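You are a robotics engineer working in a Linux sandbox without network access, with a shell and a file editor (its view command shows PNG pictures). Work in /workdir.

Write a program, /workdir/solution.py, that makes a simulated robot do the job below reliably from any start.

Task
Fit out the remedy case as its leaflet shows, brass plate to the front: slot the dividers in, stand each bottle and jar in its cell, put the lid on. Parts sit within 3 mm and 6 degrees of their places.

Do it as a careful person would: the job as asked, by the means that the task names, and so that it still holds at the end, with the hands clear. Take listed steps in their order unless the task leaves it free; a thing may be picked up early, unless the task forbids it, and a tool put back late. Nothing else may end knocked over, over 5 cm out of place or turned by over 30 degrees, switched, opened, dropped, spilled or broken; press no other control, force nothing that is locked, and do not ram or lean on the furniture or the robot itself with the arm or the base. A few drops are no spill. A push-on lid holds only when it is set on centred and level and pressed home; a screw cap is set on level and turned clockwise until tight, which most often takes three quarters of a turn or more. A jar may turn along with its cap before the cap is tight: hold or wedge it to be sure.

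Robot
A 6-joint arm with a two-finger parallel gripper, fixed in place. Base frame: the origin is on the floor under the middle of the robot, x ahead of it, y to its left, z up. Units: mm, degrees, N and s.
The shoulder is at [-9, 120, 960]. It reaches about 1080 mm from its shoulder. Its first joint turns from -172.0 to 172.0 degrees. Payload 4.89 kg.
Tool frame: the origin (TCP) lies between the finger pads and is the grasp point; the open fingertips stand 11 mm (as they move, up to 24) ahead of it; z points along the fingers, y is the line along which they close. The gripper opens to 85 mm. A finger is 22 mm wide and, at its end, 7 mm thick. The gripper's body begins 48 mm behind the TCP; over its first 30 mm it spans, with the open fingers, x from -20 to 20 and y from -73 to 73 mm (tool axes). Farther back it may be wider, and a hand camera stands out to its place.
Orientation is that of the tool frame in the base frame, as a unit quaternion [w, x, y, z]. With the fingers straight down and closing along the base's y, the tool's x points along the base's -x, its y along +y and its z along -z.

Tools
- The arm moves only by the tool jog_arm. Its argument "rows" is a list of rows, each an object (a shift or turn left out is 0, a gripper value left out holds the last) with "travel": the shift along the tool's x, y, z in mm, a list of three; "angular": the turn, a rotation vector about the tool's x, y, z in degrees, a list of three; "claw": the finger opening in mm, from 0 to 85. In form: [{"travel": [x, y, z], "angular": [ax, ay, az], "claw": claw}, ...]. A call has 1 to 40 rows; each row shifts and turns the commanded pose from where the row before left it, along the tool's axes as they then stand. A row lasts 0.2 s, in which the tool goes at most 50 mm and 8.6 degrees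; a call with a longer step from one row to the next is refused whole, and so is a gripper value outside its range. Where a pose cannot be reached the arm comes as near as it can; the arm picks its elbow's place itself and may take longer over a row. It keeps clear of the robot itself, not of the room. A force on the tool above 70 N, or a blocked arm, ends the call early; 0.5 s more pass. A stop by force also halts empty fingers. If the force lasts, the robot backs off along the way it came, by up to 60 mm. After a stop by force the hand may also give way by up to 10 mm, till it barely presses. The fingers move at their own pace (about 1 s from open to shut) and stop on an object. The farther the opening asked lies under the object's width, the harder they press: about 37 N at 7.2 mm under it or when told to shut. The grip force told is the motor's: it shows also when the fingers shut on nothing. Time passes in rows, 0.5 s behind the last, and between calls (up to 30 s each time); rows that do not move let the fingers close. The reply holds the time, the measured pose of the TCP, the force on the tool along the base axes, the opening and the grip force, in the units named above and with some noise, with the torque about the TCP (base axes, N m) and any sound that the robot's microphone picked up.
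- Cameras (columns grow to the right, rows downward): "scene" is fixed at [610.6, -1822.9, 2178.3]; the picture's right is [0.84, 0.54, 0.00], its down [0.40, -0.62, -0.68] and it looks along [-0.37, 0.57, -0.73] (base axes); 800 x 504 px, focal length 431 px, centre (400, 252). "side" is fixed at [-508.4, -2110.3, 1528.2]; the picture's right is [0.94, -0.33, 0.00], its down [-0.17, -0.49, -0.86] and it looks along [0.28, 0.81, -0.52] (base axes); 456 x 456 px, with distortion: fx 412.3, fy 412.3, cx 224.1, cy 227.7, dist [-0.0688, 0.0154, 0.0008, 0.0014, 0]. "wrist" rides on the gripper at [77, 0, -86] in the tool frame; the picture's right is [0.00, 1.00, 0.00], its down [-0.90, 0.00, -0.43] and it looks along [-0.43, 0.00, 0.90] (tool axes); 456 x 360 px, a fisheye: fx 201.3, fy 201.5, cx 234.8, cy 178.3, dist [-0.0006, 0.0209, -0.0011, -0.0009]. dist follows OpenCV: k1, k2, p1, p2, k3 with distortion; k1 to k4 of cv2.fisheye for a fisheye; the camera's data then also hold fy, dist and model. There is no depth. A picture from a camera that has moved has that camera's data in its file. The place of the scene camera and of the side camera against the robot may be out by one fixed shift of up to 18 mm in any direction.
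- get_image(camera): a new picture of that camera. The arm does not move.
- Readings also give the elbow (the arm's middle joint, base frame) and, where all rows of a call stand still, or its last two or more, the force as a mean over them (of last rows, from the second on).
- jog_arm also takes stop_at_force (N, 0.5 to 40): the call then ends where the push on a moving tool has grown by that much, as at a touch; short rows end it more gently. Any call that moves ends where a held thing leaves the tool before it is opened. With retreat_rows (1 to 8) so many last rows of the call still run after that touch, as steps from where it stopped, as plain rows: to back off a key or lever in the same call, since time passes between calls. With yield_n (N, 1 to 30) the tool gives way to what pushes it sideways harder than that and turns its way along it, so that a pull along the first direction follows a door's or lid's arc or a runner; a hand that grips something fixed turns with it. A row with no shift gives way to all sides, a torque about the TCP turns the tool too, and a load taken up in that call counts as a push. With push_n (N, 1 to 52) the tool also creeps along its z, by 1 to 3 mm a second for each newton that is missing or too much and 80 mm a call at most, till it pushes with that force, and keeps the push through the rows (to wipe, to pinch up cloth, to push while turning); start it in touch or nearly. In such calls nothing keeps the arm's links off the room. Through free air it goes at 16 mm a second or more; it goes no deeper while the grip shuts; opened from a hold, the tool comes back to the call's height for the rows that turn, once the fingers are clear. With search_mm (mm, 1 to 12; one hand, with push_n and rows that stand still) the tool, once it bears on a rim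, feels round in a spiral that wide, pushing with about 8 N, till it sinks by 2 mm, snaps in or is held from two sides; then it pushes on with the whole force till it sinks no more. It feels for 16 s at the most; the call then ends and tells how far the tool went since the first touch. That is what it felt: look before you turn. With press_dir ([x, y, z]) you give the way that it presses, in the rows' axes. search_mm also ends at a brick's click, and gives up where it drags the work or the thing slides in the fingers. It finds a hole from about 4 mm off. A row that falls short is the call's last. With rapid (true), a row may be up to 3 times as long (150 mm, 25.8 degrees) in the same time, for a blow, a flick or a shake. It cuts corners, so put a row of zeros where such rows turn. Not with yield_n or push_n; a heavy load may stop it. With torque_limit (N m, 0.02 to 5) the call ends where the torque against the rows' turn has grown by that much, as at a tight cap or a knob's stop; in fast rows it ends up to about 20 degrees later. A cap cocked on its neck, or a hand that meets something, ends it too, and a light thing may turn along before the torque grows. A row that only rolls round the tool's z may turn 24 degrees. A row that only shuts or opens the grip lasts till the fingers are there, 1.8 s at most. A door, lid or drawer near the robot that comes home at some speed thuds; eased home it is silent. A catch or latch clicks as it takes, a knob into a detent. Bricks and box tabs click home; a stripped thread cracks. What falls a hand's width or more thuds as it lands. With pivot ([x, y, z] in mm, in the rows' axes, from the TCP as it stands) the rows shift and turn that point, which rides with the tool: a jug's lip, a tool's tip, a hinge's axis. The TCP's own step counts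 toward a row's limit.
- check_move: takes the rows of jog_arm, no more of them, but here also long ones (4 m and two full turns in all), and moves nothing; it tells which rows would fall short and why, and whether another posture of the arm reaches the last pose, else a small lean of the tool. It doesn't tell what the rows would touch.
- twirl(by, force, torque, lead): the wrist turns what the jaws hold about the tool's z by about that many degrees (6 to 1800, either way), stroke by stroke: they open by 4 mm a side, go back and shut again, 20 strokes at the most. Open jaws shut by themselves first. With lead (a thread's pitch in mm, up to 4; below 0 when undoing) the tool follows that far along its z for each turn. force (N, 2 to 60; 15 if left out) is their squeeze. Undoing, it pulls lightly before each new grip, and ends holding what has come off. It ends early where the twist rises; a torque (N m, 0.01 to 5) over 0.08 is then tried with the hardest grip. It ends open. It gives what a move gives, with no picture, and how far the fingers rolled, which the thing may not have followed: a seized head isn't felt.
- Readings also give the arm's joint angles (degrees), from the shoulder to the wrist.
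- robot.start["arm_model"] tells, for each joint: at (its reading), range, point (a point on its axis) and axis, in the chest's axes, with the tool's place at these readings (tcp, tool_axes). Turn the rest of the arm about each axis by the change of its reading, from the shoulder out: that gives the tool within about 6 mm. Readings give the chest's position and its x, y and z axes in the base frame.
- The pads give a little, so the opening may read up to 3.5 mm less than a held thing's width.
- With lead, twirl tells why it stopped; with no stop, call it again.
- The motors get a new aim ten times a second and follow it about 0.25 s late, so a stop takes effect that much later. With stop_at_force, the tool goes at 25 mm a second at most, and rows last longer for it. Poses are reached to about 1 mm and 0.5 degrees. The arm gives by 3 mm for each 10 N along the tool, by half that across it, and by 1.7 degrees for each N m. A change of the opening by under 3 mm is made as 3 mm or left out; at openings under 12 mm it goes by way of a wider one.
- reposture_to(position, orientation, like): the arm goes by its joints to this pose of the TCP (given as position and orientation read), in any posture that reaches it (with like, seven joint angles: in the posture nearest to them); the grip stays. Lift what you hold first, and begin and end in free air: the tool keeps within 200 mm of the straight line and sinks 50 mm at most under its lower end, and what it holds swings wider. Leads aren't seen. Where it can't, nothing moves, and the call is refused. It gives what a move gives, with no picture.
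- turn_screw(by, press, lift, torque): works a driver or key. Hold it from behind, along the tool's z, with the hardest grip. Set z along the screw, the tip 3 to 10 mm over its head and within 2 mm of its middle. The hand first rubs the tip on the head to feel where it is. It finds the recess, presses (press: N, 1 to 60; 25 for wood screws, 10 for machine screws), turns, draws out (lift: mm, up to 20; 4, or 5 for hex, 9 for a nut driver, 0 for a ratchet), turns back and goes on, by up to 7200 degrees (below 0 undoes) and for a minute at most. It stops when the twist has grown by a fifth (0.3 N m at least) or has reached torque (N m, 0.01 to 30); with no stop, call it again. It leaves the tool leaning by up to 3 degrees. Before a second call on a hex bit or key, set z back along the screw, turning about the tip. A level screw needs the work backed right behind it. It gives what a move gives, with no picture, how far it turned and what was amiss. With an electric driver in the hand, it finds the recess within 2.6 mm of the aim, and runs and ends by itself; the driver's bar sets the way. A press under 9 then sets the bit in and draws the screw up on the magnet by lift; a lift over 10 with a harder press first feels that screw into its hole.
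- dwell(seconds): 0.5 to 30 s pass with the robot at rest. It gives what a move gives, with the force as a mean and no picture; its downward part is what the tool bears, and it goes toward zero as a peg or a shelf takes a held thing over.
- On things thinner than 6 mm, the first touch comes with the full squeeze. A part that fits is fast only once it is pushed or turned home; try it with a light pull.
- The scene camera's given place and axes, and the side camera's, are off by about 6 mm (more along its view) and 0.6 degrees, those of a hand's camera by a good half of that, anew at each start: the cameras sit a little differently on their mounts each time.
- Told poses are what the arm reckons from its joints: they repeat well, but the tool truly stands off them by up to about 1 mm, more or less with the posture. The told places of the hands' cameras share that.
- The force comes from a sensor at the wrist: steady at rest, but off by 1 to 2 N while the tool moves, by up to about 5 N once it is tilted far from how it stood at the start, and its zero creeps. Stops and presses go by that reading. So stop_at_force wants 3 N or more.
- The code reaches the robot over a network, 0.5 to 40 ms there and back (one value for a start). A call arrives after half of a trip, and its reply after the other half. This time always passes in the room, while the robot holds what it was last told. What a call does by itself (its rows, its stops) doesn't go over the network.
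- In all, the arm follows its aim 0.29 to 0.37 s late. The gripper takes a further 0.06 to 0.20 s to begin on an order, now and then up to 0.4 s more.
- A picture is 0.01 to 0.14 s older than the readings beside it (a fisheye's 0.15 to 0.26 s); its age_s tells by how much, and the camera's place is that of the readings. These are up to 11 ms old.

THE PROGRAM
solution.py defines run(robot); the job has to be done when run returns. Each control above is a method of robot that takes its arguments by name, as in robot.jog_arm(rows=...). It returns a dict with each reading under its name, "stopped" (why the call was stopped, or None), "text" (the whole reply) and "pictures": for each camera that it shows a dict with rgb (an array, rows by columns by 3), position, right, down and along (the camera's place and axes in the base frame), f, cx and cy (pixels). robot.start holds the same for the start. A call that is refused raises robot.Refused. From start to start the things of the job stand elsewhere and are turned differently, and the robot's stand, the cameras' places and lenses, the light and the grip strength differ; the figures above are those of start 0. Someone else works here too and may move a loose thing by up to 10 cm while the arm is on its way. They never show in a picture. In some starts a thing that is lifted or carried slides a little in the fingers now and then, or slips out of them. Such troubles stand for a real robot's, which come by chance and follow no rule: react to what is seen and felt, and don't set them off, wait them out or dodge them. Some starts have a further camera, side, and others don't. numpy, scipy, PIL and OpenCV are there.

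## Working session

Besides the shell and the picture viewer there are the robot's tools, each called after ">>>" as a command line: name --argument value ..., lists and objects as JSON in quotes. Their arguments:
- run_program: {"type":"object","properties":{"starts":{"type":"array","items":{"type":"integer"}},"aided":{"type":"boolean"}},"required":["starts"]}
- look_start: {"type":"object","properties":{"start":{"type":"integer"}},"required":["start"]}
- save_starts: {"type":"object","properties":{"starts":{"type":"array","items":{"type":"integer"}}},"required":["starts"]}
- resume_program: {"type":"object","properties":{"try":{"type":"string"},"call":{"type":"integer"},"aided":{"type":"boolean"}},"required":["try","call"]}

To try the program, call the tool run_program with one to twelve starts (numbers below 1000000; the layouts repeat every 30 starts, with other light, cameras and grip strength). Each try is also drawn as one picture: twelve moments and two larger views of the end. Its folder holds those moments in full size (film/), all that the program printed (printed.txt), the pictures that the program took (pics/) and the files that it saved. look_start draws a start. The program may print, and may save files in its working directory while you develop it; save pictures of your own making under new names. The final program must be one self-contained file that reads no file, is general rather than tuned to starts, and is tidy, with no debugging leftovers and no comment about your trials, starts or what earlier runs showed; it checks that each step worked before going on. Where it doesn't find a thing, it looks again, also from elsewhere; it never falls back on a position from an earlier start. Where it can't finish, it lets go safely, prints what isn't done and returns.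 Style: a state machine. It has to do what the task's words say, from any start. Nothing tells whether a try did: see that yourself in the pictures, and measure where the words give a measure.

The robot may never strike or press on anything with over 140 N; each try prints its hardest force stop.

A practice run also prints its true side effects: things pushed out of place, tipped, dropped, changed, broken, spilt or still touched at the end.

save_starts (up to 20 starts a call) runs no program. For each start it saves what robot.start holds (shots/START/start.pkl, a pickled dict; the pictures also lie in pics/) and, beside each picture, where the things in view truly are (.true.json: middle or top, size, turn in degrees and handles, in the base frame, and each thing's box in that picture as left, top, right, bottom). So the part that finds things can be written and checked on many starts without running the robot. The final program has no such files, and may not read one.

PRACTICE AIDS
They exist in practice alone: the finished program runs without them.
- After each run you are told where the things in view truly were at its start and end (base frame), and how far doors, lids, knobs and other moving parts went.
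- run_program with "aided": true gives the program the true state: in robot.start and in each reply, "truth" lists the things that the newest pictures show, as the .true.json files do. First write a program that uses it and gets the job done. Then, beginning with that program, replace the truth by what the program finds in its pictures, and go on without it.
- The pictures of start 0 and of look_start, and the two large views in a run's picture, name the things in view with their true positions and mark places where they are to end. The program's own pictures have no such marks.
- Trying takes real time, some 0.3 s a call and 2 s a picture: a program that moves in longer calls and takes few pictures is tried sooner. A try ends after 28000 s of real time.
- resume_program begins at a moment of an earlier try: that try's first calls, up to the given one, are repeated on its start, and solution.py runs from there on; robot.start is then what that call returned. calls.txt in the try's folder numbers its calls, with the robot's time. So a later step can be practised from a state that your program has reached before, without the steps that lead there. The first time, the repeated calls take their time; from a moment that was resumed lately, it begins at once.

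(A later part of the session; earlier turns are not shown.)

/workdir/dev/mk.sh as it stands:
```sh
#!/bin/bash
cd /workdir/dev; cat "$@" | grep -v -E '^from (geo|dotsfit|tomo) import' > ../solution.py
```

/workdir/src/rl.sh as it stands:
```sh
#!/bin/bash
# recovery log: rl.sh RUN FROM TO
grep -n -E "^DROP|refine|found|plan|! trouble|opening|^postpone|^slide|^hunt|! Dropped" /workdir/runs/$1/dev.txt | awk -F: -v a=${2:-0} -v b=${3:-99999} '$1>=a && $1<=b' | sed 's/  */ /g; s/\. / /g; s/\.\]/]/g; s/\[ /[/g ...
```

>>> run_program --starts '[349,258,313,336,339,249,377,405,250,252,373,345]' --aided true

```text
start 349: the program ran to its end; ended at 724 s after 666 calls; force stops 0; side effects: none; picture: runs/039_start349/film.png
truly, at the start (base frame, mm): short divider middle [755.0, 290.0, 775.0], turned -96.0 degrees; short divider middle [751.0, 250.0, 775.0], turned -96.0 degrees; short divider middle [746.0, 210.0, 775.0], turned -96.0 degrees; short divider middle [742.0, 171.0, 775.0], turned -96.0 degrees; long divider middle [841.0, 220.0, 775.0], turned -96.0 degrees; hawthorn tincture bottle middle [554.0, -160.0, 791.0], turned -96.0 degrees; valerian tincture bottle middle [625.0, 252.0, 791.0], turned 45.0 degrees; arnica tincture bottle middle [610.0, -288.0, 791.0], turned -96.0 degrees; thyme tincture bottle middle [649.0, 151.0, 791.0], turned -96.0 degrees; yarrow tincture bottle middle [539.0, -340.0, 791.0], turned -96.0 degrees; corked violet jar middle [615.0, 336.0, 792.0], turned -96.0 degrees; corked marigold jar middle [608.0, -348.0, 792.0], turned -96.0 degrees; corked sage jar middle [552.0, -221.0, 792.0], turned -96.0 degrees; corked rose jar middle [592.0, 182.0, 792.0], turned -96.0 degrees; corked linden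 jar middle [620.0, -198.0, 792.0], turned -96.0 degrees; case lid middle [759.0, -291.0, 796.0], turned -82.0 degrees
truly, at the end (base frame, mm): short divider middle [691.0, 45.0, 782.0], turned -97.0 degrees; short divider middle [686.0, 6.0, 782.0], turned -97.0 degrees; short divider middle [682.0, -34.0, 782.0], turned -96.0 degrees; short divider middle [677.0, -73.0, 782.0], turned -96.0 degrees; long divider middle [684.0, -14.0, 782.0], turned -97.0 degrees; hawthorn tincture bottle middle [714.0, 63.0, 801.0], turned -92.0 degrees; valerian tincture bottle middle [709.0, 24.0, 801.0], turned 46.0 degrees; arnica tincture bottle middle [705.0, -16.0, 801.0], turned -96.0 degrees; thyme tincture bottle middle [699.0, -56.0, 801.0], turned -96.0 degrees; yarrow tincture bottle middle [695.0, -95.0, 801.0], turned -96.0 degrees; corked violet jar middle [672.0, 69.0, 802.0], turned -97.0 degrees; corked marigold jar middle [669.0, 28.0, 802.0], turned -96.0 degrees; corked sage jar middle [664.0, -12.0, 802.0], turned -96.0 degrees; corked rose jar middle [659.0, -50.0, 802.0], turned -96.0 degrees; corked linden jar middle [655.0, -89.0, 802.0], turned -96.0 degrees; case lid middle [684.0, -14.0, 844.0], turned -96.0 degrees
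The case is fitted out and its lid is on.

start 258: the program ran to its end; ended at 732 s after 708 calls; force stops 0; side effects: none; picture: runs/039_start258/film.png
truly, at the start (base frame, mm): short divider middle [663.0, 617.0, 775.0], turned -77.0 degrees; short divider middle [672.0, 578.0, 775.0], turned -77.0 degrees; short divider middle [681.0, 539.0, 775.0], turned -77.0 degrees; short divider middle [690.0, 500.0, 775.0], turned -77.0 degrees; long divider middle [767.0, 579.0, 775.0], turned -77.0 degrees; hawthorn tincture bottle middle [625.0, 125.0, 791.0], turned -77.0 degrees; valerian tincture bottle middle [535.0, 525.0, 791.0], turned -77.0 degrees; arnica tincture bottle middle [720.0, 24.0, 791.0], turned -77.0 degrees; thyme tincture bottle middle [610.0, 450.0, 791.0], turned -77.0 degrees; yarrow tincture bottle middle [671.0, -49.0, 791.0], turned -77.0 degrees; corked violet jar middle [515.0, 612.0, 792.0], turned -77.0 degrees; corked marigold jar middle [728.0, -33.0, 792.0], turned -139.0 degrees; corked sage jar middle [643.0, 67.0, 792.0], turned -77.0 degrees; corked rose jar middle [546.0, 460.0, 792.0], turned -77.0 degrees; corked linden jar middle [693.0, 91.0, 792.0], turned 169.0 degrees; case lid middle [846.0, 79.0, 796.0], turned -77.0 degrees
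truly, at the end (base frame, mm): short divider middle [686.0, 365.0, 782.0], turned -78.0 degrees; short divider middle [703.0, 287.0, 782.0], turned -78.0 degrees; long divider middle [698.0, 306.0, 782.0], turned -78.0 degrees; hawthorn tincture bottle middle [701.0, 389.0, 801.0], turned -85.0 degrees; valerian tincture bottle middle [710.0, 350.0, 801.0], turned -78.0 degrees; arnica tincture bottle middle [719.0, 311.0, 801.0], turned -78.0 degrees; thyme tincture bottle middle [728.0, 272.0, 801.0], turned -78.0 degrees; yarrow tincture bottle middle [735.0, 233.0, 801.0], turned -72.0 degrees; corked violet jar middle [661.0, 381.0, 802.0], turned -77.0 degrees; corked marigold jar middle [671.0, 342.0, 802.0], turned -140.0 degrees; corked sage jar middle [680.0, 302.0, 802.0], turned -78.0 degrees; corked rose jar middle [687.0, 263.0, 802.0], turned -78.0 degrees; corked linden jar middle [695.0, 224.0, 802.0], turned 168.0 degrees; case lid middle [699.0, 306.0, 844.0], turned -78.0 degrees; remedy case middle [698.0, 306.0, 780.0], turned -78.0 degrees; cream work board middle [700.0, 307.0, 753.0], turned -77.0 degrees
The case is fitted out and its lid is on.

start 313: the program ran to its end; ended at 723 s after 807 calls; force stops 0; side effects: none; picture: runs/039_start313/film.png
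truly, at the start (base frame, mm): short divider middle [838.0, 456.0, 775.0], turned -86.0 degrees; short divider middle [841.0, 416.0, 775.0], turned -86.0 degrees; short divider middle [844.0, 376.0, 775.0], turned -86.0 degrees; short divider middle [847.0, 336.0, 775.0], turned -86.0 degrees; long divider middle [935.0, 403.0, 775.0], turned -86.0 degrees; hawthorn tincture bottle middle [724.0, -24.0, 791.0], turned -86.0 degrees; valerian tincture bottle middle [698.0, 385.0, 791.0], turned -86.0 degrees; arnica tincture bottle middle [803.0, -139.0, 791.0], turned -86.0 degrees; thyme tincture bottle middle [760.0, 299.0, 791.0], turned -86.0 degrees; yarrow tincture bottle middle [743.0, -204.0, 791.0], turned -86.0 degrees; corked violet jar middle [691.0, 475.0, 792.0], turned -86.0 degrees; corked marigold jar middle [816.0, -215.0, 792.0], turned 71.0 degrees; corked sage jar middle [734.0, -84.0, 792.0], turned -86.0 degrees; corked rose jar middle [680.0, 330.0, 792.0], turned 128.0 degrees; corked linden jar middle [796.0, -49.0, 792.0], turned -86.0 degrees; case lid middle [936.0, -104.0, 796.0], turned -86.0 degrees
truly, at the end (base frame, mm): short divider middle [820.0, 204.0, 782.0], turned -86.0 degrees; short divider middle [830.0, 84.0, 782.0], turned -85.0 degrees; long divider middle [825.0, 144.0, 782.0], turned -85.0 degrees; hawthorn tincture bottle middle [838.0, 226.0, 801.0], turned -85.0 degrees; valerian tincture bottle middle [842.0, 186.0, 801.0], turned -86.0 degrees; arnica tincture bottle middle [845.0, 146.0, 801.0], turned -86.0 degrees; thyme tincture bottle middle [849.0, 106.0, 801.0], turned -86.0 degrees; yarrow tincture bottle middle [852.0, 65.0, 801.0], turned -86.0 degrees; corked violet jar middle [798.0, 223.0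, 802.0], turned -86.0 degrees; corked marigold jar middle [802.0, 181.0, 802.0], turned 71.0 degrees; corked sage jar middle [805.0, 142.0, 802.0], turned -86.0 degrees; corked rose jar middle [807.0, 103.0, 802.0], turned 128.0 degrees; corked linden jar middle [811.0, 63.0, 802.0], turned -86.0 degrees; case lid middle [825.0, 144.0, 844.0], turned -85.0 degrees; remedy case middle [825.0, 144.0, 780.0], turned -86.0 degrees; cream work board middle [827.0, 144.0, 753.0], turned -86.0 degrees
The case is fitted out and its lid is on.

start 336: the program ran to its end; ended at 722 s after 698 calls; force stops 0; side effects: none; picture: runs/039_start336/film.png
truly, at the start (base frame, mm): short divider middle [875.0, 229.0, 775.0], turned -100.0 degrees; short divider middle [868.0, 189.0, 775.0], turned -100.0 degrees; short divider middle [861.0, 150.0, 775.0], turned -100.0 degrees; short divider middle [854.0, 110.0, 775.0], turned -100.0 degrees; long divider middle [956.0, 153.0, 775.0], turned -100.0 degrees; hawthorn tincture bottle middle [645.0, -208.0, 791.0], turned -100.0 degrees; valerian tincture bottle middle [722.0, 195.0, 791.0], turned -100.0 degrees; arnica tincture bottle middle [693.0, -338.0, 791.0], turned -100.0 degrees; thyme tincture bottle middle [760.0, 97.0, 791.0], turned -100.0 degrees; yarrow tincture bottle middle [618.0, -386.0, 791.0], turned -100.0 degrees; corked violet jar middle [754.0, 280.0, 792.0], turned -178.0 degrees; corked marigold jar middle [671.0, -400.0, 792.0], turned -104.0 degrees; corked sage jar middle [639.0, -268.0, 792.0], turned -100.0 degrees; corked rose jar middle [706.0, 132.0, 792.0], turned -100.0 degrees; corked linden jar middle [718.0, -239.0, 792.0], turned 153.0 degrees; case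 lid middle [830.0, -337.0, 796.0], turned -100.0 degrees
truly, at the end (base frame, mm): short divider middle [797.0, -11.0, 782.0], turned -100.0 degrees; short divider middle [776.0, -129.0, 782.0], turned -100.0 degrees; long divider middle [786.0, -70.0, 782.0], turned -100.0 degrees; hawthorn tincture bottle middle [821.0, 5.0, 801.0], turned -100.0 degrees; valerian tincture bottle middle [814.0, -35.0, 801.0], turned -100.0 degrees; arnica tincture bottle middle [807.0, -74.0, 801.0], turned -100.0 degrees; thyme tincture bottle middle [800.0, -114.0, 801.0], turned -100.0 degrees; yarrow tincture bottle middle [793.0, -153.0, 801.0], turned -100.0 degrees; corked violet jar middle [781.0, 11.0, 802.0], turned -178.0 degrees; corked marigold jar middle [774.0, -29.0, 802.0], turned -104.0 degrees; corked sage jar middle [768.0, -67.0, 802.0], turned -100.0 degrees; corked rose jar middle [760.0, -107.0, 802.0], turned -100.0 degrees; corked linden jar middle [754.0, -146.0, 802.0], turned 154.0 degrees; case lid middle [787.0, -71.0, 844.0], turned -100.0 degrees; remedy case middle [786.0, -70.0, 780.0], turned -100.0 degrees; cream work board middle [786.0, -70.0, 753.0], turned -100.0 degrees
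The case is fitted out and its lid is on.

start 339: the program ran to its end; ended at 750 s after 813 calls; force stops 0; side effects: none; picture: runs/039_start339/film.png
truly, at the start (base frame, mm): short divider middle [942.0, 146.0, 775.0], turned -105.0 degrees; short divider middle [932.0, 107.0, 775.0], turned -105.0 degrees; short divider middle [922.0, 69.0, 775.0], turned -105.0 degrees; short divider middle [912.0, 30.0, 775.0], turned -105.0 degrees; long divider middle [1017.0, 64.0, 775.0], turned -105.0 degrees; hawthorn tincture bottle middle [677.0, -270.0, 791.0], turned -105.0 degrees; valerian tincture bottle middle [787.0, 125.0, 791.0], turned -105.0 degrees; arnica tincture bottle middle [715.0, -404.0, 791.0], turned -105.0 degrees; thyme tincture bottle middle [817.0, 24.0, 791.0], turned -105.0 degrees; yarrow tincture bottle middle [636.0, -446.0, 791.0], turned -105.0 degrees; corked violet jar middle [820.0, 181.0, 792.0], turned 76.0 degrees; corked marigold jar middle [704.0, -464.0, 792.0], turned -105.0 degrees; corked sage jar middle [667.0, -330.0, 792.0], turned -105.0 degrees; corked rose jar middle [765.0, 63.0, 792.0], turned -105.0 degrees; corked linden jar middle [738.0, -317.0, 792.0], turned -105.0 degrees; case lid middle [852.0, -414.0, 796.0], turned -105.0 degrees
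truly, at the end (base frame, mm): short divider middle [840.0, -86.0, 782.0], turned -104.0 degrees; short divider middle [821.0, -163.0, 782.0], turned -103.0 degrees; long divider middle [826.0, -143.0, 782.0], turned -104.0 degrees; hawthorn tincture bottle middle [864.0, -71.0, 801.0], turned -104.0 degrees; valerian tincture bottle middle [855.0, -110.0, 801.0], turned -104.0 degrees; arnica tincture bottle middle [844.0, -148.0, 801.0], turned -105.0 degrees; thyme tincture bottle middle [835.0, -185.0, 801.0], turned -105.0 degrees; yarrow tincture bottle middle [826.0, -227.0, 801.0], turned -105.0 degrees; corked violet jar middle [825.0, -61.0, 802.0], turned 77.0 degrees; corked marigold jar middle [816.0, -99.0, 802.0], turned -104.0 degrees; corked sage jar middle [807.0, -139.0, 802.0], turned -105.0 degrees; corked rose jar middle [797.0, -177.0, 802.0], turned -104.0 degrees; corked linden jar middle [787.0, -215.0, 802.0], turned -104.0 degrees; case lid middle [826.0, -143.0, 844.0], turned -104.0 degrees; remedy case middle [825.0, -143.0, 780.0], turned -104.0 degrees; cream work board middle [829.0, -145.0, 753.0], turned -105.0 degrees
lid: it is not where it was
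The case is fitted out and its lid is on.

start 249: the program ran to its end; ended at 752 s after 821 calls; force stops 0; side effects: none; picture: runs/039_start249/film.png
truly, at the start (base frame, mm): short divider middle [942.0, 146.0, 775.0], turned -105.0 degrees; short divider middle [932.0, 107.0, 775.0], turned -105.0 degrees; short divider middle [922.0, 69.0, 775.0], turned -105.0 degrees; short divider middle [912.0, 30.0, 775.0], turned -105.0 degrees; long divider middle [1017.0, 64.0, 775.0], turned -105.0 degrees; hawthorn tincture bottle middle [677.0, -270.0, 791.0], turned -105.0 degrees; valerian tincture bottle middle [787.0, 125.0, 791.0], turned -105.0 degrees; arnica tincture bottle middle [715.0, -404.0, 791.0], turned -105.0 degrees; thyme tincture bottle middle [817.0, 24.0, 791.0], turned -105.0 degrees; yarrow tincture bottle middle [636.0, -446.0, 791.0], turned -105.0 degrees; corked violet jar middle [820.0, 181.0, 792.0], turned 76.0 degrees; corked marigold jar middle [704.0, -464.0, 792.0], turned -105.0 degrees; corked sage jar middle [667.0, -330.0, 792.0], turned -105.0 degrees; corked rose jar middle [765.0, 63.0, 792.0], turned -105.0 degrees; corked linden jar middle [738.0, -317.0, 792.0], turned -105.0 degrees; case lid middle [852.0, -414.0, 796.0], turned -105.0 degrees
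truly, at the end (base frame, mm): short divider middle [843.0, -87.0, 782.0], turned -106.0 degrees; short divider middle [821.0, -164.0, 782.0], turned -105.0 degrees; short divider middle [811.0, -202.0, 782.0], turned -106.0 degrees; long divider middle [826.0, -145.0, 782.0], turned -106.0 degrees; hawthorn tincture bottle middle [868.0, -75.0, 801.0], turned -106.0 degrees; valerian tincture bottle middle [857.0, -111.0, 801.0], turned -106.0 degrees; arnica tincture bottle middle [846.0, -151.0, 801.0], turned -106.0 degrees; thyme tincture bottle middle [834.0, -189.0, 801.0], turned -105.0 degrees; yarrow tincture bottle middle [823.0, -228.0, 801.0], turned -101.0 degrees; corked violet jar middle [828.0, -62.0, 802.0], turned 76.0 degrees; corked marigold jar middle [818.0, -101.0, 802.0], turned -105.0 degrees; corked sage jar middle [808.0, -139.0, 802.0], turned -106.0 degrees; corked rose jar middle [796.0, -178.0, 802.0], turned -106.0 degrees; corked linden jar middle [786.0, -216.0, 802.0], turned -105.0 degrees; case lid middle [826.0, -145.0, 844.0], turned -106.0 degrees; remedy case middle [826.0, -145.0, 780.0], turned -106.0 degrees
short divider 1: it did not go in
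lid: it is not where it was
The case is fitted out and its lid is on.

start 377: the program ran to its end; ended at 781 s after 699 calls; force stops 0; side effects: none; picture: runs/039_start377/film.png
truly, at the start (base frame, mm): short divider middle [632.0, 566.0, 775.0], turned -83.0 degrees; short divider middle [637.0, 526.0, 775.0], turned -83.0 degrees; short divider middle [642.0, 487.0, 775.0], turned -83.0 degrees; short divider middle [647.0, 447.0, 775.0], turned -83.0 degrees; long divider middle [732.0, 518.0, 775.0], turned -83.0 degrees; hawthorn tincture bottle middle [540.0, 81.0, 791.0], turned -83.0 degrees; valerian tincture bottle middle [495.0, 489.0, 791.0], turned -83.0 degrees; arnica tincture bottle middle [642.0, -37.0, 791.0], turned 87.0 degrees; thyme tincture bottle middle [561.0, 406.0, 791.0], turned -83.0 degrees; yarrow tincture bottle middle [567.0, -97.0, 791.0], turned -83.0 degrees; corked violet jar middle [466.0, 568.0, 792.0], turned -159.0 degrees; corked marigold jar middle [636.0, -88.0, 792.0], turned -83.0 degrees; corked sage jar middle [552.0, 22.0, 792.0], turned -83.0 degrees; corked rose jar middle [498.0, 424.0, 792.0], turned -83.0 degrees; corked linden jar middle [613.0, 60.0, 792.0], turned -83.0 degrees; case lid middle [755.0, 12.0, 796.0], turned -83.0 degrees
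truly, at the end (base frame, mm): short divider middle [625.0, 313.0, 782.0], turned -83.0 degrees; short divider middle [634.0, 234.0, 782.0], turned -82.0 degrees; long divider middle [632.0, 253.0, 782.0], turned -83.0 degrees; hawthorn tincture bottle middle [640.0, 335.0, 801.0], turned -83.0 degrees; valerian tincture bottle middle [647.0, 296.0, 801.0], turned -83.0 degrees; arnica tincture bottle middle [651.0, 256.0, 801.0], turned 57.0 degrees; thyme tincture bottle middle [658.0, 217.0, 801.0], turned -83.0 degrees; yarrow tincture bottle middle [661.0, 178.0, 801.0], turned -83.0 degrees; corked violet jar middle [602.0, 330.0, 802.0], turned -159.0 degrees; corked marigold jar middle [608.0, 291.0, 802.0], turned -83.0 degrees; corked sage jar middle [612.0, 252.0, 802.0], turned -83.0 degrees; corked rose jar middle [618.0, 212.0, 802.0], turned -83.0 degrees; corked linden jar middle [623.0, 172.0, 802.0], turned -83.0 degrees; case lid middle [632.0, 254.0, 844.0], turned -83.0 degrees; remedy case middle [632.0, 254.0, 780.0], turned -83.0 degrees; cream work board middle [635.0, 254.0, 753.0], turned -83.0 degrees
long divider: it did not go in
The case is fitted out and its lid is on.

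start 405: the program ran to its end; ended at 730 s after 699 calls; force stops 0; side effects: none; picture: runs/039_start405/film.png
truly, at the start (base frame, mm): short divider middle [644.0, 664.0, 775.0], turned -77.0 degrees; short divider middle [653.0, 625.0, 775.0], turned -77.0 degrees; short divider middle [662.0, 586.0, 775.0], turned -77.0 degrees; short divider middle [670.0, 547.0, 775.0], turned -77.0 degrees; long divider middle [748.0, 626.0, 775.0], turned -77.0 degrees; hawthorn tincture bottle middle [600.0, 173.0, 791.0], turned -77.0 degrees; valerian tincture bottle middle [516.0, 574.0, 791.0], turned -77.0 degrees; arnica tincture bottle middle [694.0, 71.0, 791.0], turned -77.0 degrees; thyme tincture bottle middle [602.0, 504.0, 791.0], turned 107.0 degrees; yarrow tincture bottle middle [653.0, 18.0, 791.0], turned 17.0 degrees; corked violet jar middle [496.0, 662.0, 792.0], turned -77.0 degrees; corked marigold jar middle [712.0, 13.0, 792.0], turned -77.0 degrees; corked sage jar middle [618.0, 115.0, 792.0], turned -77.0 degrees; corked rose jar middle [525.0, 510.0, 792.0], turned -77.0 degrees; corked linden jar middle [681.0, 143.0, 792.0], turned 19.0 degrees; case lid middle [821.0, 125.0, 796.0], turned -77.0 degrees
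truly, at the end (base frame, mm): short divider middle [661.0, 412.0, 782.0], turned -77.0 degrees; short divider middle [670.0, 373.0, 782.0], turned -77.0 degrees; short divider middle [688.0, 295.0, 782.0], turned -77.0 degrees; long divider middle [674.0, 354.0, 782.0], turned -77.0 degrees; hawthorn tincture bottle middle [676.0, 436.0, 801.0], turned -77.0 degrees; valerian tincture bottle middle [685.0, 398.0, 801.0], turned -77.0 degrees; arnica tincture bottle middle [695.0, 358.0, 801.0], turned -77.0 degrees; thyme tincture bottle middle [702.0, 319.0, 801.0], turned 108.0 degrees; yarrow tincture bottle middle [712.0, 280.0, 801.0], turned 19.0 degrees; corked violet jar middle [636.0, 428.0, 802.0], turned -77.0 degrees; corked marigold jar middle [646.0, 389.0, 802.0], turned -78.0 degrees; corked sage jar middle [655.0, 349.0, 802.0], turned -77.0 degrees; corked rose jar middle [663.0, 311.0, 802.0], turned -77.0 degrees; corked linden jar middle [673.0, 271.0, 802.0], turned 19.0 degrees; case lid middle [675.0, 354.0, 844.0], turned -77.0 degrees; remedy case middle [674.0, 354.0, 780.0], turned -77.0 degrees
The case is fitted out and its lid is on.

start 250: the program ran to its end; ended at 711 s after 655 calls; force stops 0; side effects: none; picture: runs/039_start250/film.png
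truly, at the start (base frame, mm): short divider middle [555.0, 624.0, 775.0], turned -76.0 degrees; short divider middle [565.0, 585.0, 775.0], turned -76.0 degrees; short divider middle [575.0, 546.0, 775.0], turned -76.0 degrees; short divider middle [585.0, 507.0, 775.0], turned -76.0 degrees; long divider middle [660.0, 588.0, 775.0], turned -76.0 degrees; hawthorn tincture bottle middle [525.0, 131.0, 791.0], turned -76.0 degrees; valerian tincture bottle middle [429.0, 530.0, 791.0], turned -76.0 degrees; arnica tincture bottle middle [622.0, 32.0, 791.0], turned -76.0 degrees; thyme tincture bottle middle [505.0, 456.0, 791.0], turned -76.0 degrees; yarrow tincture bottle middle [574.0, -42.0, 791.0], turned -76.0 degrees; corked violet jar middle [407.0, 617.0, 792.0], turned -76.0 degrees; corked marigold jar middle [642.0, -25.0, 792.0], turned -76.0 degrees; corked sage jar middle [544.0, 74.0, 792.0], turned -76.0 degrees; corked rose jar middle [440.0, 466.0, 792.0], turned -76.0 degrees; corked linden jar middle [600.0, 119.0, 792.0], turned -76.0 degrees; case lid middle [747.0, 89.0, 796.0], turned -76.0 degrees
truly, at the end (base frame, mm): short divider middle [581.0, 373.0, 782.0], turned -76.0 degrees; short divider middle [591.0, 334.0, 782.0], turned -76.0 degrees; short divider middle [610.0, 256.0, 782.0], turned -76.0 degrees; long divider middle [596.0, 314.0, 782.0], turned -76.0 degrees; hawthorn tincture bottle middle [596.0, 397.0, 801.0], turned -76.0 degrees; valerian tincture bottle middle [605.0, 359.0, 801.0], turned -77.0 degrees; arnica tincture bottle middle [615.0, 319.0, 801.0], turned -76.0 degrees; thyme tincture bottle middle [624.0, 280.0, 801.0], turned -76.0 degrees; yarrow tincture bottle middle [634.0, 242.0, 801.0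], turned -76.0 degrees; corked violet jar middle [558.0, 388.0, 802.0], turned -77.0 degrees; corked marigold jar middle [567.0, 349.0, 802.0], turned -76.0 degrees; corked sage jar middle [576.0, 309.0, 802.0], turned -76.0 degrees; corked rose jar middle [585.0, 272.0, 802.0], turned -76.0 degrees; corked linden jar middle [596.0, 234.0, 802.0], turned -77.0 degrees; case lid middle [596.0, 316.0, 844.0], turned -76.0 degrees; remedy case middle [596.0, 315.0, 780.0], turned -76.0 degrees
The case is fitted out and its lid is on.

start 252: the program ran to its end; ended at 754 s after 667 calls; force stops 0; side effects: none; picture: runs/039_start252/film.png
truly, at the start (base frame, mm): short divider middle [733.0, 331.0, 775.0], turned -91.0 degrees; short divider middle [732.0, 291.0, 775.0], turned -91.0 degrees; short divider middle [732.0, 251.0, 775.0], turned -91.0 degrees; short divider middle [731.0, 211.0, 775.0], turned -91.0 degrees; long divider middle [825.0, 269.0, 775.0], turned -91.0 degrees; hawthorn tincture bottle middle [576.0, -137.0, 791.0], turned -91.0 degrees; valerian tincture bottle middle [605.0, 268.0, 791.0], turned -123.0 degrees; arnica tincture bottle middle [644.0, -258.0, 791.0], turned -91.0 degrees; thyme tincture bottle middle [641.0, 172.0, 791.0], turned -45.0 degrees; yarrow tincture bottle middle [578.0, -317.0, 791.0], turned -91.0 degrees; corked violet jar middle [589.0, 363.0, 792.0], turned -91.0 degrees; corked marigold jar middle [648.0, -318.0, 792.0], turned -91.0 degrees; corked sage jar middle [580.0, -197.0, 792.0], turned -91.0 degrees; corked rose jar middle [581.0, 208.0, 792.0], turned -91.0 degrees; corked linden jar middle [645.0, -168.0, 792.0], turned -91.0 degrees; case lid middle [779.0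, -235.0, 796.0], turned -91.0 degrees
truly, at the end (base frame, mm): short divider middle [693.0, 81.0, 782.0], turned -91.0 degrees; short divider middle [692.0, 1.0, 782.0], turned -91.0 degrees; short divider middle [692.0, -39.0, 782.0], turned -91.0 degrees; long divider middle [692.0, 22.0, 782.0], turned -91.0 degrees; hawthorn tincture bottle middle [713.0, 101.0, 801.0], turned -91.0 degrees; arnica tincture bottle middle [712.0, 21.0, 801.0], turned -91.0 degrees; thyme tincture bottle middle [711.0, -18.0, 801.0], turned -45.0 degrees; yarrow tincture bottle middle [712.0, -59.0, 801.0], turned -91.0 degrees; corked violet jar middle [674.0, 102.0, 802.0], turned -91.0 degrees; corked marigold jar middle [673.0, 61.0, 802.0], turned -91.0 degrees; corked sage jar middle [674.0, 23.0, 802.0], turned -91.0 degrees; corked rose jar middle [671.0, -18.0, 802.0], turned -91.0 degrees; corked linden jar middle [671.0, -57.0, 802.0], turned -91.0 degrees; case lid middle [692.0, 22.0, 844.0], turned -91.0 degrees; remedy case middle [692.0, 21.0, 780.0], turned -91.0 degrees; cream work board middle [693.0, 21.0, 753.0], turned -91.0 degrees
The case is fitted out and its lid is on.

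start 373: the program ran to its end; ended at 773 s after 833 calls; force stops 0; side effects: none; picture: runs/039_start373/film.png
truly, at the start (base frame, mm): short divider middle [838.0, 456.0, 775.0], turned -86.0 degrees; short divider middle [841.0, 416.0, 775.0], turned -86.0 degrees; short divider middle [844.0, 376.0, 775.0], turned -86.0 degrees; short divider middle [847.0, 336.0, 775.0], turned -86.0 degrees; long divider middle [935.0, 403.0, 775.0], turned -86.0 degrees; hawthorn tincture bottle middle [724.0, -24.0, 791.0], turned -86.0 degrees; valerian tincture bottle middle [698.0, 385.0, 791.0], turned -86.0 degrees; arnica tincture bottle middle [803.0, -139.0, 791.0], turned -86.0 degrees; thyme tincture bottle middle [760.0, 299.0, 791.0], turned -86.0 degrees; yarrow tincture bottle middle [743.0, -204.0, 791.0], turned -86.0 degrees; corked violet jar middle [691.0, 475.0, 792.0], turned -86.0 degrees; corked marigold jar middle [816.0, -215.0, 792.0], turned 71.0 degrees; corked sage jar middle [734.0, -84.0, 792.0], turned -86.0 degrees; corked rose jar middle [680.0, 330.0, 792.0], turned 128.0 degrees; corked linden jar middle [796.0, -49.0, 792.0], turned -86.0 degrees; case lid middle [936.0, -104.0, 796.0], turned -86.0 degrees
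truly, at the end (base frame, mm): short divider middle [820.0, 204.0, 782.0], turned -85.0 degrees; short divider middle [823.0, 163.0, 782.0], turned -85.0 degrees; short divider middle [830.0, 84.0, 782.0], turned -85.0 degrees; long divider middle [824.0, 144.0, 782.0], turned -85.0 degrees; hawthorn tincture bottle middle [838.0, 225.0, 801.0], turned -85.0 degrees; valerian tincture bottle middle [842.0, 185.0, 801.0], turned -85.0 degrees; arnica tincture bottle middle [846.0, 145.0, 801.0], turned -86.0 degrees; thyme tincture bottle middle [849.0, 106.0, 801.0], turned -85.0 degrees; yarrow tincture bottle middle [853.0, 66.0, 801.0], turned -85.0 degrees; corked violet jar middle [798.0, 222.0, 802.0], turned -86.0 degrees; corked marigold jar middle [802.0, 182.0, 802.0], turned 71.0 degrees; corked sage jar middle [805.0, 142.0, 802.0], turned -85.0 degrees; corked rose jar middle [808.0, 101.0, 802.0], turned 129.0 degrees; corked linden jar middle [811.0, 62.0, 802.0], turned -86.0 degrees; case lid middle [825.0, 144.0, 844.0], turned -85.0 degrees; remedy case middle [825.0, 144.0, 780.0], turned -85.0 degrees
short divider 1: out of reach, approached as far as the arm can
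The case is fitted out and its lid is on.

start 345: the program ran to its end; ended at 739 s after 691 calls; force stops 0; side effects: none; picture: runs/039_start345/film.png
truly, at the start (base frame, mm): short divider middle [644.0, 664.0, 775.0], turned -77.0 degrees; short divider middle [653.0, 625.0, 775.0], turned -77.0 degrees; short divider middle [662.0, 586.0, 775.0], turned -77.0 degrees; short divider middle [670.0, 547.0, 775.0], turned -77.0 degrees; long divider middle [748.0, 626.0, 775.0], turned -77.0 degrees; hawthorn tincture bottle middle [600.0, 173.0, 791.0], turned -77.0 degrees; valerian tincture bottle middle [516.0, 574.0, 791.0], turned -77.0 degrees; arnica tincture bottle middle [694.0, 71.0, 791.0], turned -77.0 degrees; thyme tincture bottle middle [602.0, 504.0, 791.0], turned 107.0 degrees; yarrow tincture bottle middle [653.0, 18.0, 791.0], turned 17.0 degrees; corked violet jar middle [496.0, 662.0, 792.0], turned -77.0 degrees; corked marigold jar middle [712.0, 14.0, 792.0], turned -77.0 degrees; corked sage jar middle [618.0, 116.0, 792.0], turned -77.0 degrees; corked rose jar middle [525.0, 510.0, 792.0], turned -77.0 degrees; corked linden jar middle [681.0, 143.0, 792.0], turned 19.0 degrees; case lid middle [821.0, 125.0, 796.0], turned -77.0 degrees
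truly, at the end (base frame, mm): short divider middle [664.0, 413.0, 782.0], turned -78.0 degrees; short divider middle [673.0, 374.0, 782.0], turned -78.0 degrees; short divider middle [690.0, 296.0, 782.0], turned -77.0 degrees; long divider middle [677.0, 354.0, 782.0], turned -77.0 degrees; hawthorn tincture bottle middle [680.0, 436.0, 801.0], turned -78.0 degrees; valerian tincture bottle middle [688.0, 399.0, 801.0], turned -78.0 degrees; arnica tincture bottle middle [697.0, 358.0, 801.0], turned -78.0 degrees; thyme tincture bottle middle [706.0, 320.0, 801.0], turned 107.0 degrees; yarrow tincture bottle middle [714.0, 281.0, 801.0], turned 17.0 degrees; corked violet jar middle [641.0, 428.0, 802.0], turned -77.0 degrees; corked marigold jar middle [649.0, 389.0, 802.0], turned -78.0 degrees; corked sage jar middle [658.0, 351.0, 802.0], turned -77.0 degrees; corked rose jar middle [666.0, 310.0, 802.0], turned -77.0 degrees; corked linden jar middle [674.0, 272.0, 802.0], turned 19.0 degrees; case lid middle [677.0, 355.0, 844.0], turned -78.0 degrees; remedy case middle [677.0, 354.0, 780.0], turned -78.0 degrees
The case is fitted out and its lid is on.
```

```bash
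cd /workdir/src; python summ.py 039 | cut -c1-220; for s in 339 249; do awk '/^locate lid/{f=1} /^pick lid/{f=0} f' ../runs/039_start$s/dev.txt; done; grep -B6 -A6 "out of reach" ../runs/039_start373/dev.txt | cut -c1-150 | head -24; grep -c "^press" ../runs/039*/dev.txt | tr '\n' ' '
```

```text
== 039_start249 end t 746.9
  13 draw_out short divider 1 t 103.8 <- touch 4.0 short of aim [-0.1 -0.3 3.8] F
  17 regrip short divider 1 t 109.9 <- 
  118 locate arnica bottle t 426.6   ! MOVED case lid [ 852. -414.  796.] [-25.  19.   0.]
  249 locate lid t 703.8   ! trouble it is not where it was
  250 search lid t 707.3 <- 
== 039_start250 end t 705.9
== 039_start252 end t 749.0
  74 press long divider t 335.4 <- 
  100 insert valerian bottle  fit #66 [-0.6 -0. -6.3 0.2 1.4 0. ] 0.73 true [-1.2 0.7 1.2] tilt 0
  108 press valerian bottle t 429.4 <- 
== 039_start258 end t 726.6
== 039_start313 end t 718.0
== 039_start336 end t 717.3
== 039_start339 end t 745.0
  110 locate arnica bottle t 413.3   ! MOVED case lid [ 851. -414.  796.] [-49.  13.   0.]
  241 locate lid t 700.8   ! trouble it is not where it was
  242 search lid t 704.4 <- 
== 039_start345 end t 733.7
== 039_start349 end t 719.3
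  244 insert lid  fit #111 [-0.1 -0.8 -5.5 1. -0.2 -0.2] 0.94 true [ 0.5 0.2 -0.3] tilt 0
== 039_start373 end t 767.4
  4 survey short divider 1 t 27.8   ! Trouble t 50.1 in survey from pick  out of reach, approached as far as the arm can
  5 survey short divider 1 t 27.8   ! trouble out of reach, approached as far as the arm can
== 039_start377 end t 775.8
  68 insert long divider t 306.2    NOTOUCH 5.0 [0.4 0.  0.5] [-1.2  3.7  1.2]
  71 draw_out long divider t 329.4 <- touch 5.0 short of aim [ 0.2 0.2 37.8]
  75 regrip long divider t 337.6 <- 
== 039_start405 end t 724.6
locate lid t 700.8
   fit #109  [ 2.2  0.3  0.   0.   0.  -0.3] 0.40 true [-52.7  -0.8  -0.5] tilt 0
  ! trouble it is not where it was
search lid t 704.4
   lid [ 1.4 -0.7 -0.5] 
locate lid t 712.8
   fit #113  [ 1.3 -0.3  0.   0.   0.  -0. ] 0.63 true [ 0.1 -0.4 -0.5] tilt 0
   fit #114  [-0.3 -0.9  0.   0.   0.   0. ] 0.77 true [ 0.4  0.5 -0.5] tilt 0
   fit #114  [ 0.3 -0.1  0.   0.   0.   0.1] 0.64 true [ 0.1  0.5 -0.5] tilt 0
   grip [ 0.  0. 87.] tilt 0
locate lid t 703.8
   fit #112  [1.9 8.1 0.  0.  0.  0. ] 0.44 true [-31.    4.9  -0.2] tilt 0
  ! trouble it is not where it was
search lid t 707.3
   lid [-1.1 0.8 -0.2] 
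locate lid t 715.1
   fit #116  [-0.3  0.1  0.   0.   0.   0. ] 0.77 true [-0.8  0.7 -0.2] tilt 0
   fit #117  [-0.3  0.1  0.   0.   0.   0. ] 0.74 true [-0.5  0.6 -0.2] tilt 0
   fit #117  [ 0.1 -0.1  0.   0.   0.   0.1] 0.75 true [-0.6  0.7 -0.2] tilt 0
   grip [ 0.  0. 87.] tilt 0
find_case short divider 1 t 0.0
  case [826.5 143.7 751.9] 4.579557438026922 [ 5.4  1.1 -1.2 -0.5  0.6  0. ] [108. 106. 100.]
survey short divider 1 t 27.8
  ! Trouble t 50.1 in survey from pick  out of reach, approached as far as the arm can
  ! trouble out of reach, approached as far as the arm can
survey short divider 1 t 50.1
   short [-1.6 -0.3 0.1]  short [-1.5 -0.1 0.1]  short [-1.3 -0.  0.1]  short [-1.2 0.1 0.1]  long  [ 0.3 -0.5 0.1]  hawth [0.5 0.7 0.1]  valer [0.4 0
record short divider 1 t 93.5
approach short divider 1 t 102.6
   grip [14.  0. 40.] tilt 0
pick short divider 1 t 107.8
../runs/039_start249/dev.txt:0 ../runs/039_start250/dev.txt:0 ../runs/039_start252/dev.txt:2 ../runs/039_start258/dev.txt:0 ../runs/039_start313/dev.txt:0 ../runs/039_start336/dev.txt:0 ../runs/039_start339/dev.txt:0 ../runs/039_start345/dev.txt:0 ../runs/039_start349/dev.txt:0 ../runs/039_start373/dev.txt:0 ../runs/039_start377/dev.txt:0 ../runs/039_start405/dev.txt:0 
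```

```bash
cd /workdir/src; ./rl.sh 031_start210; python summ.py 031 | grep -v "rose jar" | cut -c1-170
```

```text
10: ! Dropped t 92.3 in insert from pick [-1.7 -235.3 101 ] the part slipped out of the fingers
11: ! trouble the part slipped out of the fingers
13:hunt short divider 1 t 94.5
17: refine #34 0.84 true [0.2 0 -0.8] tilt 90
18: found [-8 -51 12] up 90 true [0.2 -0.1 -0.8] tilt 90
20: opening 20.1
21:slide short divider 1 t 123.2
22: plan w 0.0 36.0 at [0 -1 20] cost -3.6 lean 0 0 twist 4 7 to [-8 -9 12] up -0.0
24:hunt short divider 1 t 164.3
28: refine #44 0.92 true [-0.2 0.7 -0.5] tilt 90
29: found [-7 -17 12] up 90 true [-0.2 0.1 -0.5] tilt 90
31: plan w 81.0 85.0 at [-0 -2 20] cost 2.0 lean 0 0 twist 7 11 to [-100 -40 8] up 0.0
33: opening 80.7
36:hunt short divider 1 t 242.5
40: refine #54 0.87 true [0.5 0 1 ] tilt 90
41: found [-97 -43 2] up 90 true [0.5 0.1 1 ] tilt 90
43: plan w 81.0 85.0 at [0 3 11] cost 3.9 lean 30 60 twist 31 129 to [-100 0 20] up 1.0
45: opening 81.3
47: ! Dropped t 315.0 in put_down from pick [0.9 68.6 123.4] the part slipped out of the fingers
48: ! trouble the part slipped out of the fingers
50:hunt short divider 1 t 316.9
54: refine #64 0.72 true [0.8 0 -0 ] tilt 90
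55: found [-102 -35 2] up 90 true [0.8 0.1 -0 ] tilt 90
57: plan w 40.0 52.0 at [-10 -2 20] cost 0.2 lean 0 0 twist 47 56 to [-100 -40 8] up 0.0
59: opening 39.9
62:hunt short divider 1 t 400.6
66: refine #74 0.84 true [0.6 0.9 0.6] tilt 90
67: found [-99 -41 2] up 90 true [0.6 0.1 0.6] tilt 90
69: plan w 81.0 85.0 at [0 3 16] cost 4.1 lean 30 60 twist 46 129 to [-100 0 20] up 1.0
71: opening 80.7
74:hunt short divider 1 t 486.6
78: refine #84 0.88 true [0.3 -0.1 -0.1] tilt 0
79: found [-99 1 21] up 1 true [0.3 -0.1 -1 ] tilt 0
81: plan w 3.2 20.0 at [0 0 16] cost 0.0 lean 1 0 twist 31 11 to [-100 -40 20] up 1.0
82: opening 3.3
85: ! Dropped t 563.9 in regrip from pick [-0.6 -0.5 90.6] the part slipped out of the fingers
86: ! trouble the part slipped out of the fingers
88:hunt short divider 1 t 566.1
92: refine #94 0.66 true [0.9 -0.3 0.3] tilt 0
93: found [-99 -41 20] up 0 true [0.9 -0.3 -0.5] tilt 0
95: plan w 3.2 20.0 at [0 0 16] cost 0.0 lean 0 0 twist 11 11 to [-100 -40 20] up 1.0
96: opening 3.3
== 031_start197 end t 741.4
  14 draw_out short divider 1 t 110.1 <- touch 5.0 short of aim [-0.4 0.5 36. ]
  18 regrip short divider 1 t 116.5 <- 
  19 regrip short divider 1 t 116.5    NOTOUCH 5.0 [-0.6 -0.7  1.8] [-0.1  0.4  0.2]
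  78 insert long divider t 339.6    NOTOUCH 4.0 [ 0.6 -2.1 -0.2] [ 0.8 -2.6  0. ]
== 031_start199 end t 693.1
== 031_start210 end t 1404.6
  10 insert short divider 1 t 89.4   ! Dropped t 92.3 in insert from pick [  -1.7 -235.3  101. ] the part slipped out of the fingers
  11 insert short divider 1 t 89.4   ! trouble the part slipped out of the fingers
  12 start_over short divider 1 t 92.3 <- 
  13 hunt short divider 1 t 94.5 <- 
  19 fetch short divider 1 t 123.2 <- 
  21 slide short divider 1 t 123.2 <- 
  24 hunt short divider 1 t 164.3 <- 
  30 fetch short divider 1 t 191.5 <- 
  34 put_down short divider 1 t 226.0 <- 
  36 hunt short divider 1 t 242.5 <- 
  42 fetch short divider 1 t 271.6 <- 
  46 put_down short divider 1 t 306.7 <- 
  47 put_down short divider 1 t 306.7   ! Dropped t 315.0 in put_down from pick [  0.9  68.6 123.4] the part slipped out of the fingers
  48 put_down short divider 1 t 306.7   ! trouble the part slipped out of the fingers
  49 start_over short divider 1 t 315.0 <- 
  50 hunt short divider 1 t 316.9 <- 
  56 fetch short divider 1 t 348.3 <- 
  60 put_down short divider 1 t 381.2 <- 
  62 hunt short divider 1 t 400.6 <- 
  68 fetch short divider 1 t 430.7 <- 
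  72 put_down short divider 1 t 467.4 <- 
  74 hunt short divider 1 t 486.6 <- 
  80 fetch short divider 1 t 518.5 <- 
  83 regrip short divider 1 t 546.2 <- 
  85 regrip short divider 1 t 546.2   ! Dropped t 563.9 in regrip from pick [-0.6 -0.5 90.6] the part slipped out of the fingers
  86 regrip short divider 1 t 546.2   ! trouble the part slipped out of the fingers
  87 start_over short divider 1 t 563.9 <- 
  88 hunt short divider 1 t 566.1 <- 
  94 fetch short divider 1 t 595.5 <- 
  97 regrip short divider 1 t 624.7 <- 
  104 draw_out short divider 1 t 659.9 <- touch 5.0 short of aim [-2.6 -0.9 7.9] F
  108 regrip short divider 1 t 666.3 <- 
  154 insert short divider 4  fit #122 [-0.8 -0. 0. 0. 0. 0. ] 0.87 true [-0.7 -0.4 -3.7] tilt 3
  157 draw_out short divider 4 t 854.9 <- touch 5.0 short of aim [-2.5 -1.3 9.2] F
  161 regrip short divider 4 t 861.5 <- 
  178 insert long divider t 933.4    NOTOUCH 4.0 [ 0.5 -1.3  2.2] [ 1.  -3.7  0.5]
  179 insert long divider t 933.4    NOTOUCH 5.0 [ 0.3 -1.   3.1] [ 1.1 -4.6  2.3]
  182 draw_out long divider t 956.0 <- touch 5.0 short of aim [ 0.4 -1.7 43.
  186 regrip long divider t 964.0 <- 
== 031_start211 end t 1660.8
== 031_start212 end t 710.7
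== 031_start213 end t 700.8
== 031_start214 end t 792.7
  144 pick yarrow bottle t 504.1   ! Dropped t 510.8 in pick from pick [-0.5  0.6 36.4] the part slipped out of the fingers
  145 pick yarrow bottle t 504.1   ! trouble the part slipped out of the fingers
  146 search yarrow bottle t 510.8 <- 
== 031_start215 end t 726.1
== 031_start216 end t 746.5
== 031_start217 end t 712.0
== 031_start218 end t 712.2
== 031_start219 end t 797.6
  10 insert short divider 1  fit #28 [-0.5 -0.1 0. 0. 0. 0. ] 0.76 true [-0.9 -0.3 -2.7] tilt 4
  73 press long divider t 344.6 <- 
  130 pick thyme bottle t 488.7   ! Dropped t 494.9 in pick from pick [ 0.2 -0.5 30.5] the part slipped out of the fingers
  131 pick thyme bottle t 488.7   ! trouble the part slipped out of the fingers
  132 search thyme bottle t 494.9 <- 
```

```bash
cd /workdir/src; for r in 016 017 018 019 020 021 030 031 039; do grep -H "MOVED" ../runs/${r}_*/dev.txt 2>/dev/null; done | sed 's#../runs/##; s#/dev.txt:  ! MOVED##' | cut -c1-110 | head -50; awk 'length>120{print FILENAME":"FNR": "length}' [a-g]_*.py | wc -l;  python -m pyflakes --version; python -m flake8 --version; ls ../runs | cut -c1-3 | uniq -c | tr '\n' ' '
```

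```text
017_start67 long divider [795.  90. 859.] [  0. 326. -73.]
039_start249 case lid [ 852. -414.  796.] [-25.  19.   0.]
039_start339 case lid [ 851. -414.  796.] [-49.  13.   0.]
28
      1 002       1 003       1 004       1 005       1 006       1 007       1 008       1 009      12 010       1 011       2 012       2 013      12 014       1 015      12 016      12 017      12 018       4 019       1 020       6 021       3 022       6 023       6 024       4 025       6 026      12 027       8 028       6 029      12 030      12 031      12 039 
python3.13: No module named pyflakes
python3.13: No module named flake8
```

```bash
cd /workdir/src; awk 'length>120{print FILENAME":"FNR": "$0}' [a-g]_*.py
```

```text
d_things.py:63:         """Points on and round it as seen from that side, whence each shows, and how its colour and darkness count there."""
d_things.py:65:         bands += ((3, -0.3, 0.7), (51, -0.7, 1.5), (69, 1, 0)) if self.label else ((4, 0.5, -0.5), (51, 1, -1), (72, -1, 0))
d_things.py:74: BOTTLE = VesselShape(radius=15.9, foot=1.0, shoulder=47.0, stopper_radius=10.3, neck=60.0, height=78.0, disc_radius=10.3,
d_things.py:113:     """How far each seen colour is from the wanted one, and how far it can be trusted. Glare and blur may only bleach it."""
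d_things.py:177:     """The look of the case's rim from above its two ends. Later pictures are laid on it to see how the case has moved."""
d_things.py:211:     return joined([line(middle + HANDLE_RADIUS * outward - 32 * Y, middle + HANDLE_RADIUS * outward + 32 * Y, outward, 10)
f_parts.py:161:         """Lists of poses to set it down in, the most useful first: upright, slanting out of an end of the case, flat."""
f_parts.py:162:         slanting = [[frame((0, 66 * end, CASE_FLOOR + 13), roll=54 * end) @ frame((20, self.half_length * end, 0), -90, roll=90)]
f_parts.py:203:         return [on_mat(np.eye(4), FREE_SPOTS, any_yaw)] + [on_mat(lying @ frame(yaw=yaw), FREE_SPOTS[:2], yaws) for yaws, yaw
f_parts.py:252:         return arm.look(carry(self.pose, (0, 0, LID_TOP)), 240.0, heading(self.pose) - 90, opening=self.approach_opening)
f_stray.py:12:         """Each block is given by its corners, the last at the level that it sets: a later block may cut into an earlier."""
f_stray.py:167:         return self.part.bedded(self.poses[0], self.ground) if self.score(self.poses[:1], self.MEDIUM) > self.LEAST else None
f_stray.py:181:                 steps = self.random.normal(0, size, (6 * len(poses), 6)) * self.random.integers(0, 2, (6 * len(poses), 6))
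f_stray.py:231:         """Beside the edges, where the vessel's colour stands out in the picture, and where it is darker than round about."""
f_stray.py:243:             marks, pixels = np.tensordot((2.0, self.part.colours[0] == WHITE), maps[self.FINE][1], 1), view.project(spots)
f_stray.py:258:             edges = read_off(view, edge_map, *trace(view, shown, self.edges)) * np.clip(2 * eye @ self.edges.outward.T, 0, 1)
f_stray.py:281:         self.left_at = [] if left is None else [left @ frame(roll=roll) for roll in (0, 90, -90) if left[2, 2] > 0.9 or not roll]
f_stray.py:362:     for tilt, share, z, opening in product(range(-180, 180, 15), (0, -0.35, 0.35, -0.7, 0.7, -0.9, 0.9), (4, 12, 28, 36),
f_stray.py:370:     """Pinches like a square one: with the hand tilted, with one finger deeper, or with the corners of the fingertips."""
f_stray.py:385:             holds += pinches(frame((share * half_length, 0, middle), roll=face) @ hand((0, 0, 0), yaw), PLATE_HEIGHT, opening,
f_stray.py:400:             holds.append(Hold(hand(z * Z, yaw, tilt) @ frame((past - tip(2 * radius)) * Z), 2 * radius, 2 * radius + spare,
f_stray.py:432:         fetch = [hold.before(pose), hold.before(pose), tool @ frame(8 * Z), leant(tool, 1.1), raised(tool, HEADROOM + 20)]
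f_stray.py:483:             if min(map(room, way)) > min(room(pose), 0) - 0.5 and any(hold.fits(ground, slid(step, 1)) for hold in grips):
f_stray.py:492:             plan = plan_move(arm, ground, divider, [hold for hold in holds if leads_to(goal, hold)], [goal], either_way=False)
g_job.py:174:             for guess, _ in scan(views, VESSEL_RINGS, None, self.case @ frame((x, y, 0)), (135, 170), cell=1.5, count=20):
g_job.py:242:         """The way up from a gripping pose. At the edge of the reach, it bends toward the robot once the part is free."""
g_job.py:407:         return [part for part in self.parts if isinstance(part, kind) and part is not self.part and part.pose is not None]
g_job.py:503:         if all(part.done or part is self.part for part in self.parts[:-1]) or self.in_case(self.part.pose @ frame(self.part.middle)):
```

```bash
cd /workdir/src; ls; cat mk.sh; wc -l [a-g]_*.py; cat ed.py
```

```text
W.npy
a_head.py
b_geom.py
c_vision.py
cals.pkl
cals.py
d_things.py
e_arm.py
ed.py
f2.sh
f_parts.py
f_stray.py
g_job.py
hard.txt
lib.py
mk.sh
more_cases.txt
rec.py
rl.sh
sh.py
sh2.py
summ.py
t_a.py
t_board.py
t_c1.py
t_c2.py
t_c3.py
t_c4.py
t_cal.py
t_case.py
t_chg.py
t_d.py
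t_dims.py
t_dims2.py
t_dims3.py
t_f0.py
t_f1.py
t_f2.py
t_f3.py
t_f4.py
t_gl.py
t_gl2.py
t_h.py
t_h2.py
t_l1.py
t_l2.py
t_l3.py
t_l4.py
t_leaf.py
t_learn.py
t_list.py
t_ly.py
t_mine.py
t_p1.py
t_ph.py
t_pl.py
t_prof.py
t_r.py
t_room.py
t_scan.py
t_scr.py
t_show.py
t_sv.py
t_up.py
t_v1.py
t_v2.py
t_v3.py
t_v4.py
t_v5.py
t_v6.py
t_v7.py
t_vac.py
t_vh.py
t_vp.py
t_vpl.py
t_vr.py
t_wb0.py
t_wb1.py
t_wb2.py
t_wb3.py
t_wb4.py
t_wb5.py
t_wb6.py
t_wb7.py
x_dev.py
x_drop.py
x_peek.py
x_reach.py
x_up.py
x_vdata.py
x_vdrop.py
#!/bin/bash
cd /workdir/src; cat [a-g]_*.py "$@" > ../solution.py; python -c "import ast;ast.parse(open('/workdir/solution.py').read())"
    19 a_head.py
    74 b_geom.py
   253 c_vision.py
   282 d_things.py
   202 e_arm.py
   293 f_parts.py
   495 f_stray.py
   540 g_job.py
  2158 total
def sub(p,*pairs):
    s=open(p).read()
    for a,b in pairs:
        assert a in s,(p,a)
        s=s.replace(a,b)
    open(p,'w').write(s)
def between(p,a,b,new):
    s=open(p).read(); i=s.index(a); j=s.index(b,i) if b else len(s); open(p,'w').write(s[:i]+new+s[j:])
```

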